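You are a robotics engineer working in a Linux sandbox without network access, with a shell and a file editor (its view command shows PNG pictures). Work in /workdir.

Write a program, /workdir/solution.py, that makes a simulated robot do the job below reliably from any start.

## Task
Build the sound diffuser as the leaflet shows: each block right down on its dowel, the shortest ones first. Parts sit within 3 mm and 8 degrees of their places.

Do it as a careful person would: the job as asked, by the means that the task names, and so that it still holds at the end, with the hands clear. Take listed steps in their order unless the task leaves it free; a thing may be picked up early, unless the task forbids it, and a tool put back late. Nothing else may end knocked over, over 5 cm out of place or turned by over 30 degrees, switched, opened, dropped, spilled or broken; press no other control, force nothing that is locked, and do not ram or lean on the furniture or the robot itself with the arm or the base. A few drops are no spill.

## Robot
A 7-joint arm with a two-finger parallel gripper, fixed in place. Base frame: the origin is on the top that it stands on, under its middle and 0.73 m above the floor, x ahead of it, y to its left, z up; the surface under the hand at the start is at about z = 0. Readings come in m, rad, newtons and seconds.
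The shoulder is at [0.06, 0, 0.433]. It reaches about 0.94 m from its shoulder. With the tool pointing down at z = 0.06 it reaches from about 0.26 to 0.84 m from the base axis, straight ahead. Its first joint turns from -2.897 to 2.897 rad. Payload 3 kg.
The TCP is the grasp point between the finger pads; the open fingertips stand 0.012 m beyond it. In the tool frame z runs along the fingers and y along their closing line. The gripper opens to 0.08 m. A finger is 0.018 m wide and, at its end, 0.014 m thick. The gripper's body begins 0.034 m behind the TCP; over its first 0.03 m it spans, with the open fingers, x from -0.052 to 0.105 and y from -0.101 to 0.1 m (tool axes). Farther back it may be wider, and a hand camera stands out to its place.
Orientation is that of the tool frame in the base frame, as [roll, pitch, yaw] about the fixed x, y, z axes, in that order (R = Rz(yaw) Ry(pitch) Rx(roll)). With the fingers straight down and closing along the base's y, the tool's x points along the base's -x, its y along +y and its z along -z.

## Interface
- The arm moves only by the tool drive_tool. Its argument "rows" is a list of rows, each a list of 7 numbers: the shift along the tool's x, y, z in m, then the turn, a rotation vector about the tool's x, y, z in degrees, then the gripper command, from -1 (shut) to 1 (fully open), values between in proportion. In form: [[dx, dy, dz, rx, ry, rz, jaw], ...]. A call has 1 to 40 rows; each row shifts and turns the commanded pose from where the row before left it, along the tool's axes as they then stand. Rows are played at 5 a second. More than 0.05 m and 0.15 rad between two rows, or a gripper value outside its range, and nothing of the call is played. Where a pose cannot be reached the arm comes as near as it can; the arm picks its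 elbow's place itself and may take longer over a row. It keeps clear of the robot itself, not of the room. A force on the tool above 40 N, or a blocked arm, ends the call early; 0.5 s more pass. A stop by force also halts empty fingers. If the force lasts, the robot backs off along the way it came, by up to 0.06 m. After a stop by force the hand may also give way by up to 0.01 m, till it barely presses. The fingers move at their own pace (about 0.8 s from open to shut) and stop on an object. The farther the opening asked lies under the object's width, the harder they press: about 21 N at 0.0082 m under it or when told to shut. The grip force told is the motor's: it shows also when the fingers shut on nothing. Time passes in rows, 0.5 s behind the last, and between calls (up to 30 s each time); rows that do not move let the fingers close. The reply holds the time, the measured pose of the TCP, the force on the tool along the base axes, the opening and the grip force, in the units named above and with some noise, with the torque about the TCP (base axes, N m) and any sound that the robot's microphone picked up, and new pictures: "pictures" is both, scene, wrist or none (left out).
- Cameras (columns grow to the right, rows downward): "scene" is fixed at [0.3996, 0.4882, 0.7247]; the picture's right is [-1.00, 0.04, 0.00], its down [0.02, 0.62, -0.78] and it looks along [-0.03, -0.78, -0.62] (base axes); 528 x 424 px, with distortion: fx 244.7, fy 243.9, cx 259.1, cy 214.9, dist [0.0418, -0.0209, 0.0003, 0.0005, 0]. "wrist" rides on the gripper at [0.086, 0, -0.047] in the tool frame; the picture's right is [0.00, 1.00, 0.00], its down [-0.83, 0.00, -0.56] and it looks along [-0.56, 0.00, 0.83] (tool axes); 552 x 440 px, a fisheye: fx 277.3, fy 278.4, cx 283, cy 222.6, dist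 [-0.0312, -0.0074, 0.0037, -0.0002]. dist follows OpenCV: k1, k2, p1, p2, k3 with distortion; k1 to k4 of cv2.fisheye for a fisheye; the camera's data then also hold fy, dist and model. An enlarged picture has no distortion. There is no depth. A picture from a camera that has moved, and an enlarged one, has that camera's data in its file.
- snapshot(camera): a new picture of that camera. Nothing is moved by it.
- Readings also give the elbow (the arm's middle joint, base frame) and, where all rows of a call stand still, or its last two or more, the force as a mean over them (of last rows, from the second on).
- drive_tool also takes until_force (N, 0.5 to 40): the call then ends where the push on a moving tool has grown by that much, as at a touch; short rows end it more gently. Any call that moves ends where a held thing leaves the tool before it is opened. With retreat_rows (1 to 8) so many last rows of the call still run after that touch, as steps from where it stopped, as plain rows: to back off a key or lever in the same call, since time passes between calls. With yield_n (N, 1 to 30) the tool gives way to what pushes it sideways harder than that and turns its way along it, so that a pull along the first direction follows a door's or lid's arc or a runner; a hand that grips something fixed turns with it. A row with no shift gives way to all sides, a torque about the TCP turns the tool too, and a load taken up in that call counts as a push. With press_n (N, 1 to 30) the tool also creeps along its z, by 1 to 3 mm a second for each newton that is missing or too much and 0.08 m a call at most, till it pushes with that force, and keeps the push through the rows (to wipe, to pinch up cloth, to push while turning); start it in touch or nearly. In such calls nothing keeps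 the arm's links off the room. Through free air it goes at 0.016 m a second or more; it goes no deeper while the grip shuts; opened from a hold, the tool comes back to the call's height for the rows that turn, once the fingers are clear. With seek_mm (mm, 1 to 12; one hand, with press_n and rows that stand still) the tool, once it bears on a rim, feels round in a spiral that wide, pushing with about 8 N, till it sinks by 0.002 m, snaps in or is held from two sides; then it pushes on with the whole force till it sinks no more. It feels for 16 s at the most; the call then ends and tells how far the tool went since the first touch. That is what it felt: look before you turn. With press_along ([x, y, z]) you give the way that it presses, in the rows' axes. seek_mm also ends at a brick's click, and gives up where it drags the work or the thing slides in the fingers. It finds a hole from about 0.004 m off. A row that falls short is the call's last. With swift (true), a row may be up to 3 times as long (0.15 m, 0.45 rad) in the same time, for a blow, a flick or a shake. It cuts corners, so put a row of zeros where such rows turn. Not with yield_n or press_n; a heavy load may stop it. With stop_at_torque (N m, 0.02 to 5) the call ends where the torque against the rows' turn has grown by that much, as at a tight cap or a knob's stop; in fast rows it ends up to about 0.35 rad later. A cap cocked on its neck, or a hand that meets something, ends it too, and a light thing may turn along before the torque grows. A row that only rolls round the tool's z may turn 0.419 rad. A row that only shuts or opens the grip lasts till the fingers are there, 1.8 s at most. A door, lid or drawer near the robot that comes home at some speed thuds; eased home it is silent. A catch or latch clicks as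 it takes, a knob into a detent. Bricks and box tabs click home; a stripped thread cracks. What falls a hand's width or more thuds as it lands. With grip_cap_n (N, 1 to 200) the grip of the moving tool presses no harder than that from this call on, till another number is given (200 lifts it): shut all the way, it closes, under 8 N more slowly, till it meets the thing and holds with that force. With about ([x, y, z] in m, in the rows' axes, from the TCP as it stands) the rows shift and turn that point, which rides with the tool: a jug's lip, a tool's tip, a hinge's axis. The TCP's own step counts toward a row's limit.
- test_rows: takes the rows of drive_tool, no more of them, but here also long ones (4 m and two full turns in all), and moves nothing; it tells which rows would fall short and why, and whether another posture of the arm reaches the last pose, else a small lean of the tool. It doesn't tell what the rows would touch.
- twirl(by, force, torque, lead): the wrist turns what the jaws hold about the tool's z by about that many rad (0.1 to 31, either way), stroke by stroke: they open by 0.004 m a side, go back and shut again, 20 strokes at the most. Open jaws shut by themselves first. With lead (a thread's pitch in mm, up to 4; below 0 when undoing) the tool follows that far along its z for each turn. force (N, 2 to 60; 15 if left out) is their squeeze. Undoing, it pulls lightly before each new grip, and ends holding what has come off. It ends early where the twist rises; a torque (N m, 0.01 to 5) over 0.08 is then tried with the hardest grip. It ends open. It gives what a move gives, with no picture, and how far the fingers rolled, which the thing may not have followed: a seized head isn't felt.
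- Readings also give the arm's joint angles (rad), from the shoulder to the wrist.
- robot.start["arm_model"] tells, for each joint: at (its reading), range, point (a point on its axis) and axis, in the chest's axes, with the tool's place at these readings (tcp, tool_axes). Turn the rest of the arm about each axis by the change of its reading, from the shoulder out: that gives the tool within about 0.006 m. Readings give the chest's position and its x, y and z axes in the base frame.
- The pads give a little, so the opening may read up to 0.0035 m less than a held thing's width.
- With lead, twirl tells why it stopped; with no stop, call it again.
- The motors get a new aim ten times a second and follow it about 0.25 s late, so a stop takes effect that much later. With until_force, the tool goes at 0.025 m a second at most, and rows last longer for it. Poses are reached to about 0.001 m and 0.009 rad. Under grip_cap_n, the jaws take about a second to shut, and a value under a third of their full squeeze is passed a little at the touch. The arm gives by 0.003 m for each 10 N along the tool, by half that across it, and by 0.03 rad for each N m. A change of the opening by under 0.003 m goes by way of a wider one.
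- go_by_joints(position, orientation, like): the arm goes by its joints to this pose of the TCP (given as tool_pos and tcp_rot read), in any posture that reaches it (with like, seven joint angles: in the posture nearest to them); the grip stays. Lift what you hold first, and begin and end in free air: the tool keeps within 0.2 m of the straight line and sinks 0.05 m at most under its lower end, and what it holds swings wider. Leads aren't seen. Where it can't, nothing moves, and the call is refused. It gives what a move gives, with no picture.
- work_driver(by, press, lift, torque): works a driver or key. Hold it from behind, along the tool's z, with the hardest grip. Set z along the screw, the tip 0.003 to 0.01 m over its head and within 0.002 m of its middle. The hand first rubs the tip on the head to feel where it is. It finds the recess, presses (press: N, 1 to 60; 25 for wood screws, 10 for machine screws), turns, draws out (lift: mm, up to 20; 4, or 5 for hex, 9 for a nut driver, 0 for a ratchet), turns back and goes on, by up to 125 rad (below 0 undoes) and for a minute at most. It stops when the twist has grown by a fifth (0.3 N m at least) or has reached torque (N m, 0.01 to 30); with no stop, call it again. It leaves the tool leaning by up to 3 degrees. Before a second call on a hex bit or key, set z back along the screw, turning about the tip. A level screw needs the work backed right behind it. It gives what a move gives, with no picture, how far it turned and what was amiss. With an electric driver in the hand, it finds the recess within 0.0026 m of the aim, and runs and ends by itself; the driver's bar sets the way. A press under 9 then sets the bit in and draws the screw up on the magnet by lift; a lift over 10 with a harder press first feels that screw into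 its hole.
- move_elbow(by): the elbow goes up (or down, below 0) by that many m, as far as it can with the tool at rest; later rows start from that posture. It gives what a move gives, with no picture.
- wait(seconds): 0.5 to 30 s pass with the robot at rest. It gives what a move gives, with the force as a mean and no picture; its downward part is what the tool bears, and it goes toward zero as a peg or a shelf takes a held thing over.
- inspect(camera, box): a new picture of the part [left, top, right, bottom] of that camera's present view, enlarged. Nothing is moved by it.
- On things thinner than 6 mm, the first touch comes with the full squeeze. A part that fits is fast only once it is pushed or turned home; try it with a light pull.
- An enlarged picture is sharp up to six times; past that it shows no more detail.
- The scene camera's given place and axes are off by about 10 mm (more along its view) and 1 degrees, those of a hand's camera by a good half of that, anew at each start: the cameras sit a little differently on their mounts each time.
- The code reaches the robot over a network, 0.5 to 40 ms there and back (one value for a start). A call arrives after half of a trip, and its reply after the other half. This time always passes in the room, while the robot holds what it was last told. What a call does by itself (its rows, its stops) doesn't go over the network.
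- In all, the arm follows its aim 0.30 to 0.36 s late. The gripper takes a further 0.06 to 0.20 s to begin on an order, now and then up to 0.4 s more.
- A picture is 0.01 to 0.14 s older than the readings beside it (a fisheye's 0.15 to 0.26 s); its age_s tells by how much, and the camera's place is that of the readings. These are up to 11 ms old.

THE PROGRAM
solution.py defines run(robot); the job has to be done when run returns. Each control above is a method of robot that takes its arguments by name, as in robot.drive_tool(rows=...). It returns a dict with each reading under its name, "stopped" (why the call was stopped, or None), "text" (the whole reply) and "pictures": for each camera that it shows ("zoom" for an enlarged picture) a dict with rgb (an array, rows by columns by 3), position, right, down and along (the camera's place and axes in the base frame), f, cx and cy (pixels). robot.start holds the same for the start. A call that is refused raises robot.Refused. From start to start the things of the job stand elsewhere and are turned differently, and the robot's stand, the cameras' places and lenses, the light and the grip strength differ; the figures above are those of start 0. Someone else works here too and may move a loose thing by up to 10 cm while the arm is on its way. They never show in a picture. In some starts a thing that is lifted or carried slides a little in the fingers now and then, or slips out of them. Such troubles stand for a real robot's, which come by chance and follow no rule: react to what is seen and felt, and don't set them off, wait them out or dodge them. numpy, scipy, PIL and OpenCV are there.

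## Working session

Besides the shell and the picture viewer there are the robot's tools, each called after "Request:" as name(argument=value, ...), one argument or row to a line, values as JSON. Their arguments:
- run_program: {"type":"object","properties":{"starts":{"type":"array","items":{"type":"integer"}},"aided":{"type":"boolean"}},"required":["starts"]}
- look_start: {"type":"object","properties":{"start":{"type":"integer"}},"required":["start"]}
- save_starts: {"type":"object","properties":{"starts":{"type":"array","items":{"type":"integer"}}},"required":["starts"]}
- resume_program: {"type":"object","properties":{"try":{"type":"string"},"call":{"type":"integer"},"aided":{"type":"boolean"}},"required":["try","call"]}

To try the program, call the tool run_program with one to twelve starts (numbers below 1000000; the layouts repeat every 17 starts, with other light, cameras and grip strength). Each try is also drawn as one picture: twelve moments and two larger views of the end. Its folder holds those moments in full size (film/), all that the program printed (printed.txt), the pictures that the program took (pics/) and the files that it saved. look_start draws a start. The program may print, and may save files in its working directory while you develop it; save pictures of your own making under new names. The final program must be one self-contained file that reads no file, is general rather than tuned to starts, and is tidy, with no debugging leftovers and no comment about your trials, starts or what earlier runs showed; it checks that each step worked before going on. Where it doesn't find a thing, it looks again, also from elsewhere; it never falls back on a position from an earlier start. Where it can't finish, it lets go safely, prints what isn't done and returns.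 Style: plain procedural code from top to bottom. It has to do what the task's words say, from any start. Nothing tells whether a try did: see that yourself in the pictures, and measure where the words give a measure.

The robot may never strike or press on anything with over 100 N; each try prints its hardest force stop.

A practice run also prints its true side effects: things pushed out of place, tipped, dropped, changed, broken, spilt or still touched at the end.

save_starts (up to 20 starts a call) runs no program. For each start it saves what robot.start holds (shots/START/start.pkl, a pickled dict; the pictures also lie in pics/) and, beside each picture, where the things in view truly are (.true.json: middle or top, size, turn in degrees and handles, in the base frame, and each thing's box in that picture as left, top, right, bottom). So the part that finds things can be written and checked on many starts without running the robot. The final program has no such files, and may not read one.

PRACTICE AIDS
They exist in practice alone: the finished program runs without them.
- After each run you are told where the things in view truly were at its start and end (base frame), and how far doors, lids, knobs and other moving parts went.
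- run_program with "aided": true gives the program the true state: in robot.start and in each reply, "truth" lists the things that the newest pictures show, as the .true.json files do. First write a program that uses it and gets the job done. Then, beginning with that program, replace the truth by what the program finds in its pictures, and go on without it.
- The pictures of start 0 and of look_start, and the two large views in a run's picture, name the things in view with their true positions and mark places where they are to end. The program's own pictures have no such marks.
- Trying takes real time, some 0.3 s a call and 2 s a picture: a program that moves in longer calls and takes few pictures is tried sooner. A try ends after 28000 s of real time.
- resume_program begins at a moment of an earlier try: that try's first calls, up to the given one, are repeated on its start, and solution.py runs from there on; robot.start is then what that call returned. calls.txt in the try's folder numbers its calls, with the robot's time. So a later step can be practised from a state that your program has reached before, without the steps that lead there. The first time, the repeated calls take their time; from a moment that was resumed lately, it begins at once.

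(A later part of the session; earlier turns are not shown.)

```bash
cd /workdir && ls && wc -l src/*.py && cat mk.sh && cat src/p1.py src/p2.py
```

```text
cal0.pkl
col.npy
dev.py
fit0.pkl
fit1.pkl
head.py
head2.py
head3.py
kin.py
lay.py
lib.py
match.pkl
mk.sh
mont.py
pics
runs
shots
solution.py
src
start0
t1.py
t10.py
t11.py
t12.py
t13.py
t14.py
t15.py
t16.py
t2.py
t3.py
t4.py
t5.py
t6.py
t7.py
t8.py
t9.py
v
   59 src/devtail.py
  125 src/p1.py
  174 src/p2.py
  275 src/p3.py
  233 src/p4.py
  235 src/p5.py
  369 src/p6.py
 1470 total
cd /workdir; cat src/p1.py src/p2.py src/p3.py src/p4.py src/p5.py src/p6.py > solution.py; [ "$1" = final ] || cat src/devtail.py >> solution.py; python -c "import ast;ast.parse(open('solution.py').read())"; wc -l solution.py
"""Builds the sound diffuser: reads the leaflet, then sets each block on its dowel, shortest first."""
from functools import lru_cache

import cv2
import numpy as np
from scipy.sparse import csr_matrix
from scipy.sparse.csgraph import dijkstra
from scipy.spatial.distance import cdist
from scipy.spatial.transform import Rotation

# The kit, in metres.
HEIGHT = {"cream": 0.030, "teal": 0.055, "orange": 0.080, "brown": 0.105}
SIDE = 0.038
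PITCH = 0.040
PLATE_SIDE = 0.168
PLATE_THICK = 0.018
DOWEL_HEIGHT = 0.015
DOWEL_WIDTH = 0.008
DOT_RADIUS = 0.0135
BOARD = np.array([0.800, 0.205, 0.009])
STOP_TOP = 0.021
MAP_SIDE = 0.105
MAP_HEIGHT = 0.062
LEAFLET_LEAN = 0.273

X, Y, Z = np.eye(3)
S = {}


class Trouble(Exception):
    """A step did not work out as planned."""


# ---------------------------------------------------------------- geometry

def turn(vector):
    return Rotation.from_rotvec(vector).as_matrix()


def turn_between(start, end):
    """Rotation vector, in base axes, that takes one orientation to the other."""
    return Rotation.from_matrix(end @ np.swapaxes(start, -1, -2)).as_rotvec()


def unit(vector):
    return vector / (np.linalg.norm(vector, axis=-1, keepdims=True) + 1e-12)


def box(low, high):
    """A box as five rows: its middle, its three axes and its half sizes."""
    low, high = np.array(low, float), np.array(high, float)
    return np.vstack([(low + high) / 2, np.eye(3), np.abs(high - low) / 2])


def placed(boxes, p, R):
    """Boxes given in a body's frame, at one pose or at a stack of poses of that body."""
    boxes = np.asarray(boxes)
    rows = boxes[:, :4] @ np.swapaxes(R, -1, -2)[..., None, :, :]
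    rows[..., 0, :] += np.asarray(p)[..., None, :]
    return np.concatenate([rows, np.broadcast_to(boxes[:, 4:], rows[..., :1, :].shape)], -2)


def grown(boxes, by):
    boxes = np.array(boxes)
    boxes[..., 4, :] += by
    return boxes


def hand_boxes(width):
    """Fingers, body, cable box, camera and last link, in the tool frame."""
    half = width / 2
    parts = [box([-0.009, s * half, -0.010], [0.009, s * (half + 0.015), 0.012]) for s in (1, -1)]
    parts += [box([-0.011, s * half, -0.036], [0.011, s * (half + 0.027), -0.010]) for s in (1, -1)]
    return np.array(parts + [
        box([-0.024, -0.102, -0.075], [0.024, 0.102, -0.034]),
        box([-0.032, -0.102, -0.125], [0.032, 0.102, -0.060]),
        box([-0.053, -0.018, -0.090], [-0.024, 0.018, -0.047]),
        box([0.072, -0.020, -0.092], [0.110, 0.020, -0.046]),
        box([0.024, -0.020, -0.102], [0.085, 0.020, -0.068]),
        box([-0.050, -0.050, -0.275], [0.050, 0.050, -0.100])])


CAMERA_IN_HAND = np.array([0.086, 0, -0.047])

# The robot's own stand, foot and column.
STAND = np.array([
    box([-0.215, -0.130, 0.070], [0.145, 0.130, 0.100]),
    box([-0.100, -0.095, 0.100], [0.135, 0.095, 0.240]),
    box([-0.010, -0.070, 0.240], [0.130, 0.070, 0.500])])


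def body_boxes(kind):
    """A block about its middle, hole towards -z; the plate about the middle of its top."""
    if kind == "plate":
        half = PLATE_SIDE / 2
        return box([-half, -half, -PLATE_THICK], [half, half, 0])[None]
    if kind == "leaflet":
        return box([-0.335, -0.067, -0.003], [0.089, 0.245, 0])[None]
    half = np.array([SIDE, SIDE, HEIGHT[kind]]) / 2
    return box(-half, half)[None]


def solid(thing):
    return placed(body_boxes(thing["kind"]), thing["p"], thing["R"])


def loose_blocks():
    return [thing for thing in S["things"] if thing["kind"] in HEIGHT and "cell" not in thing]


def cell_place(cell):
    """Middle of a cell in the frame of the plate, with rows and columns as on the leaflet."""
    return np.array([cell[1] - 1.5, 1.5 - cell[0], 0]) * PITCH


def crosses(eye, points, boxes):
    """Whether the line of sight to each point passes through one of the boxes."""
    if len(boxes) == 0:
        return np.zeros(points.shape[:-1], bool)
    axes, half = boxes[:, 1:4], boxes[:, 4]
    start = np.einsum("bij,bj->bi", axes, eye - boxes[:, 0])
    way = np.einsum("bij,...j->...bi", axes, points - eye) + 1e-12
    first, second = (-half - start) / way, (half - start) / way
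    enter, leave = np.minimum(first, second).max(-1), np.maximum(first, second).min(-1)
    return ((enter < leave) & (leave > 0) & (enter < 1)).any(-1)


# ---------------------------------------------------------------- the hand camera

def tool_pose(reading=None):
    reading = reading or S["reading"]
    return np.array(reading["tool_pos"]), Rotation.from_euler("xyz", reading["tcp_rot"]).as_matrix()


def make_view(picture, reading):
    axes = Rotation.from_matrix([picture["right"], picture["down"], picture["along"]]).as_matrix()
    rgb = np.asarray(picture["rgb"], np.float32)
    return {"rgb": rgb, "light": (rgb / 255) ** 2.2, "smooth": cv2.GaussianBlur(rgb, (0, 0), 0.7), "place": np.array(picture["position"]),
            "axes": axes, "focal": np.array([picture["f"], picture["fy"]]), "dist": picture["dist"],
            "middle": np.array([picture["cx"], picture["cy"]]), "tool": tool_pose(reading),
            "hand": placed(hand_boxes(reading["gripper_width"])[:5], *tool_pose(reading))}


def camera_pose(view):
    """The camera's place and axes, corrected for how it really sits on its mount."""
    return view["place"] + S["mount"][:3] @ view["axes"], turn(-S["mount"][3:]) @ view["axes"]


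def project(view, points):
    eye, axes = camera_pose(view)
    local = (points - eye) @ axes.T
    radius = np.hypot(local[..., 0], local[..., 1]) + 1e-12
    angle = np.arctan2(radius, local[..., 2])
    bent = angle * np.polyval([*view["dist"][::-1], 1], np.minimum(angle, 1.5) ** 2)
    return local[..., :2] * (bent / radius)[..., None] * view["focal"] + view["middle"]


def in_picture(view, pixels):
    size = np.array(view["rgb"].shape[1::-1])
    return ((pixels > 6) & (pixels < size - 7)).all(-1) & (np.linalg.norm(pixels / size - 0.5, axis=-1) < 0.56)


def sample(image, pixels):
    """Values of an image between its pixels; pixels has two leading axes."""
    return cv2.remap(image, pixels.astype(np.float32), None, cv2.INTER_LINEAR, borderMode=cv2.BORDER_REPLICATE)


def shades(view, things, skip=None):
    """Everything that can hide a point in this view."""
    others = [grown(solid(thing), 0.0012) for thing in things if thing is not skip]
    hand = grown(view["hand"], -0.001 if skip and "in hand" in skip else 0.003)
    return np.concatenate([hand, grown(STAND[:2], 0.004), *others])


# ---------------------------------------------------------------- fitting things to their edges

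def outline(kind):
    return edge_points(kind, S.get("dot"))


@lru_cache
def edge_points(kind, dot):
    """Points on a thing's edges: place, direction, and the normals of the two faces that meet there."""
    middle, half = body_boxes(kind)[0, [0, 4]]
    rows = []
    if kind == "leaflet":
        middle, half = np.zeros(3), np.array([MAP_SIDE, MAP_SIDE, 0]) / 2
    for along in range(3):
        first, second = np.eye(3)[[(along + 1) % 3, (along + 2) % 3]]
        count = int(half[along] / 0.003)
        for a, b in ((1, 1), (1, -1), (-1, 1), (-1, -1)):
            for step in (np.arange(count) - (count - 1) / 2) * 0.0055:
                point = middle + half * (a * first + b * second) + step * np.eye(3)[along]
                rows.append([point, np.eye(3)[along], a * first, b * second])
    if kind == "plate":
        for angle in np.linspace(0, 2 * np.pi, 32, endpoint=False):
            out = turn(Z * angle)
            rows.append([cell_place(dot) + DOT_RADIUS * out[:, 0], out[:, 1], Z, Z])
    return np.array(rows)


def match_edges(view, thing, things, reach):
    """For each edge point in sight: its place, the pixels it moves per metre, its miss in pixels, a weight.

    With a long reach only a block's silhouette counts, where its colour ends."""
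    eye, _ = camera_pose(view)
    edges = outline(thing["kind"]) @ thing["R"].T
    points = edges[:, 0] + thing["p"]
    facing = np.einsum("nij,nj->ni", edges[:, 2:], unit(eye - points))
    pixels = project(view, points)
    by_colour = reach >= 8 and thing["kind"] in HEIGHT
    keep = (facing.max(1) > 0.12) & in_picture(view, pixels) & (facing.min(1) < (0.05 if by_colour else 2))
    if keep.sum() >= 4:
        keep[keep] = ~crosses(eye, points[keep], shades(view, things, thing))
    if keep.sum() < 4:
        return np.zeros((0, 8))
    points, pixels, edges, facing = points[keep], pixels[keep], edges[keep], facing[keep]
    slopes = (project(view, points[:, None] + np.eye(3) * 1e-5) - pixels[:, None]) / 1e-5
    along = unit(np.einsum("ni,nij->nj", edges[:, 1], slopes))
    across = along[:, ::-1] * [1, -1]
    across *= np.sign(((pixels - project(view, thing["p"])) * across).sum(1, keepdims=True))
    pace = 1.0 if by_colour else 0.5
    steps = np.arange(-reach - 3 * pace, reach + 3.1 * pace, pace)
    line = pixels[:, None] + steps[:, None] * across[:, None]
    image = colour_shares(view)[thing["kind"]] if by_colour else view["light"]
    profile = sum(sample(image, line + side * along[:, None]) for side in (-1.5, -0.5, 0.5, 1.5)) / 4
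    if by_colour:
        change, level = (profile[:, :-3] - profile[:, 3:]).clip(0), 2.0
    else:
        change = np.linalg.norm(profile[:, 3:] - profile[:, :-3], axis=-1)
        level = 0.012 + (profile[:, 3:] + profile[:, :-3]).mean(-1)[:, 1:-1]
    steps = (steps[3:] + steps[:-3])[1:-1] / 2
    before, here, after = change[:, :-2], change[:, 1:-1], change[:, 2:]
    merit = here / level * (here >= before) * (here > after) * np.exp(-0.7 * (steps / reach) ** 2)
    best = np.arange(len(points)), merit.argmax(1)
    bend = np.minimum(before[best] + after[best] - 2 * here[best], -1e-6)
    miss = steps[best[1]] + pace * np.clip(0.5 * (before[best] - after[best]) / bend, -0.5, 0.5)
    weight = np.clip(merit[best] / 0.25, 0, 1) ** 2 * (0.3 + 0.7 * (np.abs(facing).min(1) > 0.12))
    return np.column_stack([points, np.einsum("nij,nj->ni", slopes, across), miss, weight])


def match_dot(view, plate, things, reach):
    """Like match_edges, for the middle of the plate's white dot, which is found from far off."""
    middle = plate["p"] + plate["R"] @ cell_place(S["dot"])
    steps = np.arange(-45, 46) * 0.001
    points = middle + np.dstack([*np.meshgrid(steps, steps), np.zeros((91, 91))])
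    pixels = project(view, points)
    rim = points[30:61:5, 30:61:5]
    if not in_picture(view, pixels[45, 45]) or crosses(camera_pose(view)[0], rim, shades(view, things, plate)).any():
        return np.zeros((0, 8))
    disc = np.hypot(*np.meshgrid(steps[25:66], steps[25:66])) < DOT_RADIUS
    likeness = cv2.matchTemplate(sample(view["rgb"], pixels).min(-1), np.float32(disc), cv2.TM_CCOEFF_NORMED)
    _, best, _, (column, row) = cv2.minMaxLoc(likeness)
    here = project(view, middle)
    slopes = (project(view, middle + np.eye(3) * 1e-5) - here).T / 1e-5
    return np.column_stack([[middle] * 2, slopes, pixels[row + 20, column + 20] - here, [3.0 * (best > 0.75)] * 2])


# The ways in which a thing may be shifted and turned by a fit, each scaled by how far it is likely to be off.
FREE = np.diag([0.01, 0.01, 0.01, 0.3, 0.3, 0.3])
FLAT = FREE[[0, 1, 5]]


def fit(views, movers, things, reaches=(4, 3, 2, 2), ways=FLAT, calibrate=False, match=match_edges):
    """Shifts the movers, and with calibrate also the camera on its mount, till edges and pictures agree."""
    ways = [ways] * len(movers)
    starts = np.cumsum([6] + [len(way) for way in ways])
    spread = np.array([0.005] * 3 + [0.01] * 3)
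    for reach in reaches:
        slopes, misses, weights, owners = [], [], [], []
        for view in views:
            eye, axes = camera_pose(view)
            for index, thing in enumerate(movers):
                found = match(view, thing, things, reach)
                points, slope = found[:, :3], found[:, 3:6]
                rows = np.zeros((len(found), starts[-1]))
                twist = np.hstack([slope, np.cross(points - thing["p"], slope)])
                rows[:, starts[index]:starts[index + 1]] = twist @ ways[index].T
                if calibrate:
                    rows[:, :6] = -np.hstack([slope @ axes.T, np.cross(points - eye, slope) @ axes.T]) * spread
                slopes.append(rows)
                misses.append(found[:, 6])
                weights.append(found[:, 7])
                owners.append(np.full(len(found), index))
        slopes, misses, weights, owners = (np.concatenate(part) for part in (slopes, misses, weights, owners))
        change, pull = np.zeros(starts[-1]), np.zeros(starts[-1])
        pull[:6] = -S["mount"] / spread * calibrate
        for scale in np.geomspace(reach, max(reach / 5, 0.4), 6):
            trust = weights / (1 + ((misses - slopes @ change) / scale) ** 2) ** 2
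            normal = slopes.T @ (slopes * trust[:, None]) + np.eye(starts[-1])
            change = np.linalg.solve(normal, slopes.T @ (trust * misses) + pull)
        S["mount"] = S["mount"] + change[:6] * spread
        for index, thing in enumerate(movers):
            twist = change[starts[index]:starts[index + 1]] @ ways[index]
            thing["p"], thing["R"] = thing["p"] + twist[:3], turn(twist[3:]) @ thing["R"]
            mine = owners == index
            close = np.abs(misses - slopes @ change)[mine] < 0.8
            thing["seen"] = int(mine.sum())
            thing["agrees"] = float((close * np.sqrt(weights[mine])).sum() / max(mine.sum(), 1))
```

```bash
cd /workdir && cat src/p3.py
```

```text
# ---------------------------------------------------------------- finding things

# Colours as warmth, tint and brightness against the grey of the robot's stand: mean and spread, lit and shaded.
COLOUR_AXES = np.array([[0.45, 0.44, -0.89], [0.89, -1.34, 0.45], [0.33, 0.33, 0.33]], np.float32)
COLOURS = {
    "cream": [(0.24, -0.03, 0.80, 0.05, 0.025, 0.30), (0.40, -0.01, 0.10, 0.07, 0.02, 0.30)],
    "teal": [(-0.15, -0.54, -0.05, 0.12, 0.09, 0.40), (0.00, -0.42, -0.55, 0.16, 0.11, 0.40)],
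    "orange": [(1.02, 0.09, 0.38, 0.13, 0.06, 0.35), (1.25, 0.12, -0.55, 0.15, 0.06, 0.40)],
    "brown": [(0.38, 0.165, -0.10, 0.06, 0.03, 0.35), (0.58, 0.18, -0.90, 0.10, 0.04, 0.35)],
    "dark": [(0.09, 0.02, -0.50, 0.08, 0.03, 0.40), (0.28, 0.03, -1.15, 0.10, 0.04, 0.35)],
    "pale": [(0.07, -0.025, 0.65, 0.05, 0.03, 0.30), (0.18, -0.02, 0.00, 0.06, 0.025, 0.28)],
    "wood": [(0.53, 0.06, 0.20, 0.07, 0.028, 0.35), (0.72, 0.08, -0.55, 0.10, 0.035, 0.35)]}
STEP = 0.002
CORNER = np.array([-0.45, -0.75])
GRID = CORNER + STEP * np.dstack(np.meshgrid(np.arange(650), np.arange(750)))


def tones(rgb):
    return np.log(rgb + 6) @ COLOUR_AXES.T


def measure_grey(views):
    """Takes the colour of the robot's own stand as the reference for the light and the camera."""
    x, y = np.meshgrid(np.linspace(-0.03, 0.13, 12), [-0.12, -0.11, 0.11, 0.12])
    points = np.stack([x, y, np.full_like(x, 0.1)], -1)
    found = []
    for view in views:
        pixels = project(view, points)
        keep = in_picture(view, pixels) & ~crosses(camera_pose(view)[0], points, STAND[1:])
        found.append(tones(sample(view["rgb"], pixels))[keep])
    S["grey"] = np.median(np.concatenate(found), 0)


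def colour_shares(view):
    """For each colour, a picture of how likely each pixel shows it."""
    if "shares" not in view:
        tone = cv2.split(tones(view["smooth"]) - S["grey"])
        shares = {name: 0 for name in COLOURS}
        for name, rows in COLOURS.items():
            for row in rows:
                distance = sum(cv2.pow((tone[i] - row[i]) / row[3 + i], 2) for i in range(3))
                shares[name] += cv2.pow(6 / (6 + distance), 5)
        total = sum(shares.values()) + 0.002
        view["shares"] = {name: share / total for name, share in shares.items()}
    return view["shares"]


def hidden_pixels(view, boxes, above):
    """The pixels that are covered by what those boxes have above a given height."""
    mask = np.zeros(view["rgb"].shape[:2], np.float32)
    eye, axes = camera_pose(view)
    lattice = np.stack(np.meshgrid(*[np.linspace(-1, 1, 5)] * 3), -1).reshape(-1, 3)
    for part in boxes:
        points = part[0] + (lattice * part[4]) @ part[1:4]
        if points[:, 2].max() > above + 0.006:
            points[:, 2] = np.maximum(points[:, 2], above)
            points = points[unit(points - eye) @ axes[2] > 0.1]
            if len(points):
                cv2.fillConvexPoly(mask, cv2.convexHull(np.int32(np.round(project(view, points)))), 1)
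    return mask


def plan_view(views, z, names, things=()):
    """The level plane at height z, seen from above: colour shares, and edges as strength and doubled angle."""
    total = np.full(GRID.shape[:2], 0.15, np.float32)
    maps = {name: np.zeros(total.shape, np.complex64 if name == "edge" else np.float32) for name in names}
    points = np.insert(GRID[2::5, 2::5], 2, z, -1)
    for view in views:
        pixels = project(view, points)
        weight = in_picture(view, pixels) * np.clip(unit(camera_pose(view)[0] - points)[..., 2] * 2.5 - 1.1, 0, 1)
        if not weight.any():
            continue
        left, top, wide, high = cv2.boundingRect(np.uint8(weight > 0))
        pixels, weight = (cv2.resize(np.float32(part[top:top + high, left:left + wide]), None, fx=5, fy=5)
                          for part in (pixels, weight))
        window = np.s_[5 * top:5 * (top + high), 5 * left:5 * (left + wide)]
        weight *= 1 - sample(hidden_pixels(view, shades(view, things), z), pixels)
        total[window] += weight
        for name in names:
            if name == "edge":
                level = cv2.log(sample(view["smooth"], pixels) + 12)
                slope = cv2.Sobel(level, cv2.CV_32F, 1, 0) + 1j * cv2.Sobel(level, cv2.CV_32F, 0, 1)
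                edge = sum(slope[..., channel] ** 2 for channel in range(3))
                maps[name][window] += weight * edge / (np.abs(edge) + 0.25)
            else:
                maps[name][window] += weight * sample(colour_shares(view)[name], pixels)
    return {name: values / total for name, values in maps.items()}


def read(values, spots, offsets, yaw=0.0):
    """Mean of a plan view over some turned offsets round each spot."""
    places = spots[:, None] + np.reshape(offsets, (-1, 2)) @ turn(Z * yaw)[:2, :2].T
    index = np.clip(np.rint((places - CORNER) / STEP).astype(int), 0, np.array(values.shape[::-1]) - 1)
    return values[index[..., 1], index[..., 0]].mean(1)


def lattice(xs, ys):
    return np.dstack(np.meshgrid(xs, ys)).reshape(-1, 2)


def rim_strength(edges, spots, half, yaw):
    """How well the four sides of a rectangle round each spot lie on edges."""
    along = np.linspace(-0.8, 0.8, 7)
    sides = [sign * (read(edges, spots, lattice(*line) * half, yaw) * np.exp(-2j * yaw)).real
             for end in (-1, 1) for sign, line in ((1, ([end], along)), (-1, (along, [end])))]
    return np.sqrt(np.clip(sides, 0, 1) + 0.02).mean(0) ** 2


def peaks(spots, yaws, scores, count, apart):
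    """The best spots that lie well apart, each with its best turn and its score."""
    best = scores.max(0, initial=0)
    found = []
    while len(found) < count and best.max(initial=0) > 0:
        index = best.argmax()
        found.append((spots[index], yaws[scores[:, index].argmax()], best[index]))
        best[np.linalg.norm(spots - spots[index], axis=1) < apart] = 0
    return found


def colour_match(views, thing, things):
    """Share of a block's visible surface that has its colour, and how many points of it were in sight."""
    half = body_boxes(thing["kind"])[0, 4]
    face = lattice([-0.7, 0, 0.7], [-0.7, 0, 0.7])
    local = np.concatenate([np.insert(face, axis, end, 1) for axis in range(3) for end in (-1, 1)])
    points = thing["p"] + (local * half) @ thing["R"].T
    normals = np.trunc(local) @ thing["R"].T
    found = [np.zeros(0)]
    for view in views:
        eye, _ = camera_pose(view)
        pixels = project(view, points)
        keep = in_picture(view, pixels) & ((unit(eye - points) * normals).sum(1) > 0.3)
        keep &= ~crosses(eye, points, shades(view, things, thing))
        found.append(sample(colour_shares(view)[thing["kind"]], pixels[None])[0, keep])
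    found = np.concatenate(found)
    return found.sum() / max(len(found), 1), len(found)


def read_map(views, leaflet):
    """The colour that the leaflet's map gives each cell, and the cell with the white dot."""
    patch = np.insert(lattice([-0.003, 0, 0.003], [-0.003, 0, 0.003]), 2, 0, 1)
    pattern, warmth = {}, {}
    for cell in np.ndindex(4, 4):
        points = leaflet["p"] + (cell_place(cell) * MAP_SIDE / 4.1 / PITCH + patch) @ leaflet["R"].T
        votes, warm = dict.fromkeys([*HEIGHT, "pale"], 0.0), []
        for view in views:
            eye, pixels = camera_pose(view)[0], project(view, points)
            clear = in_picture(view, pixels).all() and not crosses(eye, points, shades(view, [])).any()
            if clear and unit(eye - points[0]) @ leaflet["R"][:, 2] > 0.4:
                warm.append(tones(sample(view["rgb"], pixels[None]))[..., 0].mean())
                for name in votes:
                    votes[name] += sample(colour_shares(view)[name], pixels[None]).mean()
        votes["cream"] += votes.pop("pale")
        pattern[cell] = max(votes, key=votes.get)
        if votes[pattern[cell]] <= 0.4 * len(warm):
            return None, None
        if pattern[cell] == "cream":
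            warmth[cell] = np.median(warm)
    dot = min(warmth, key=warmth.get, default=None)
    return {cell: kind for cell, kind in pattern.items() if cell != dot}, dot


def find_leaflet(views):
    """The leaflet, by its square map of coloured cells on white paper."""
    lean = turn(X * (np.pi / 2 - LEAFLET_LEAN))
    steps = np.array([-1.5, -0.5, 0.5, 1.5]) * MAP_SIDE / 4
    maps = [plan_view(views, MAP_HEIGHT + step * lean[2, 1], ["teal", "orange", "brown", "pale"]) for step in steps]
    vivid = [plan["teal"] + plan["orange"] + plan["brown"] for plan in maps]
    spots = GRID[::2, ::2][cv2.blur(vivid[1], (25, 25))[::2, ::2] > 0.15]
    yaws = np.radians(np.arange(0, 360, 5))
    scores = np.zeros((len(yaws), len(spots)))
    for index, yaw in enumerate(yaws):
        for back, plan, colour in zip(steps * lean[1, 1], maps, vivid):
            paper = np.minimum(*(read(plan["pale"], spots, [side, back], yaw) for side in (-0.066, 0.066)))
            scores[index] += read(colour, spots, lattice(steps, [back]), yaw) * (0.1 + paper)
    found = [{"kind": "leaflet", "p": np.r_[spot, MAP_HEIGHT], "R": turn(Z * yaw) @ lean}
             for spot, yaw, _ in peaks(spots, yaws, scores, 5, 0.015)]
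    for leaflet in found:
        fit(views, [leaflet], [], (6, 5, 4, 3))
        pattern, dot = read_map(views, leaflet)
        if dot and set(pattern.values()) == set(HEIGHT):
            return leaflet, pattern, dot
    raise Trouble("the leaflet's map was not found")


def find_plate(views, level, built):
    """The plate at a given level: a dark square with dowels, a white dot and the blocks built on it so far.

    Returns it with the cell that holds the dot."""
    top = level + PLATE_THICK
    plan = plan_view(views, top, ["pale", "dark"])
    tips = plan_view(views, top + DOWEL_HEIGHT * 0.7, ["wood"])["wood"] + plan["pale"]
    tips -= cv2.blur(tips, (20, 20))
    tops = {kind: plan_view(views, top + HEIGHT[kind], [kind])[kind] for kind in set(built.values())}
    corners = lattice([-0.014, 0.014], [-0.014, 0.014])
    around = lattice(*[np.linspace(-1, 1, 7)] * 2)
    around = around[np.abs(around).max(1) == 1] * (PLATE_SIDE / 2 + 0.007)
    spots = GRID[::2, ::2][cv2.blur(plan["dark"], (80, 80))[::2, ::2] > (0.05 if built else 0.35)]
    yaws = np.radians(np.arange(0, 360 if built else 90, 3))
    scores = np.zeros((len(yaws), len(spots)))
    for index, yaw in enumerate(yaws):
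        scores[index] = -6 * read(plan["dark"], spots, around, yaw)
        for cell in np.ndindex(4, 4):
            place = cell_place(cell)[:2]
            if cell in built:
                scores[index] += 2 * read(tops[built[cell]], spots, place + corners, yaw)
            else:
                scores[index] += read(plan["dark"], spots, place + corners, yaw) + read(tips, spots, place, yaw)
    for spot, yaw, _ in peaks(spots, yaws, scores, 1, 0.1):
        disc = lattice([-0.006, 0.006], [-0.006, 0.006])
        white = {cell: read(plan["pale"], spot[None], cell_place(cell)[:2] + disc, yaw)[0] for cell in np.ndindex(4, 4)}
        return {"kind": "plate", "p": np.r_[spot, top], "R": turn(Z * yaw)}, max(white, key=white.get)
    raise Trouble("the plate was not found")


def align_plate(plate, dot):
    """Turns the plate's frame by right angles till the dot, seen in the given cell, is in the leaflet's."""
    for quarter in range(4):
        spin = turn(Z * quarter * np.pi / 2)
        if np.allclose(spin @ cell_place(S["dot"]), cell_place(dot)):
            plate["R"] = plate["R"] @ spin
            return
    raise Trouble("the plate's dot is not where the leaflet has it")


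def find_jig(views, plate):
    """The board under the plate, which runs along one of the plate's sides."""
    wood = plan_view(views, BOARD[2], ["wood"])["wood"]
    ends = lattice([-0.14, -0.12, 0.12, 0.14], [-0.06, 0, 0.06])
    yaws = np.arctan2(plate["R"][1, 0], plate["R"][0, 0]) + np.array([0, np.pi / 2])
    yaw = max(yaws, key=lambda yaw: read(wood, plate["p"][None, :2], ends, yaw)[0])
    return np.r_[plate["p"][:2], 0], turn(Z * yaw)


def on_board(spots, margin=0.0):
    p, R = S["jig"]
    return (np.abs((spots[..., :2] - p[:2]) @ R[:2, :2]) < BOARD[:2] / 2 + margin).all(-1)


def block_guesses(views, kind, things, lying):
    """Likely poses of blocks of one colour, standing or lying, from their top faces."""
    half = np.array([HEIGHT[kind] if lying else SIDE, SIDE]) / 2
    high = SIDE if lying else HEIGHT[kind]
    yaws = np.radians(np.arange(0, 180 if lying else 90, 6))
    guesses = []
    for level in (BOARD[2], 0):
        plan = plan_view(views, level + high, [kind, "edge"], things)
        spots = GRID[cv2.blur(plan[kind], (13, 13)) > 0.45]
        spots = spots[on_board(spots, 0.005) if level else ~on_board(spots, -0.005)]
        inside = lattice([-0.7, 0, 0.7], [-0.7, 0, 0.7]) * half
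        edges = cv2.blur(plan["edge"].real, (2, 2)) + 1j * cv2.blur(plan["edge"].imag, (2, 2))
        scores = np.array([read(plan[kind], spots, inside, yaw) * rim_strength(edges, spots, half, yaw) for yaw in yaws])
        for spot, yaw, score in peaks(spots, yaws, scores, 8, 0.012):
            R = turn(Z * yaw) @ turn(Y * np.pi / 2 * lying)
            guesses.append({"kind": kind, "p": np.r_[spot, level + high / 2], "R": R, "score": score})
    return sorted(guesses, key=lambda guess: -guess["score"])


def overlaps(block, things):
    world = np.concatenate([STAND, *(solid(thing) for thing in things if thing is not block)])
    return clearance(body_boxes(block["kind"]), block["p"][None], block["R"][None], world)[0] < -0.003


def find_blocks(views, kind, count, things, lying=False):
    """Adds up to so many blocks of one colour to the things, and returns them."""
    found = []
    for guess in block_guesses(views, kind, things, lying)[:count + 8]:
        if len(found) < count and guess["score"] > 0.12 and not overlaps(guess, things):
            fit(views, [guess], things, (4, 3, 2))
            share, points = colour_match(views, guess, things)
            if guess["agrees"] > 0.4 and share > 0.6 and points >= 12 and not overlaps(guess, things):
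                found.append(guess)
                things.append(guess)
    return found
```

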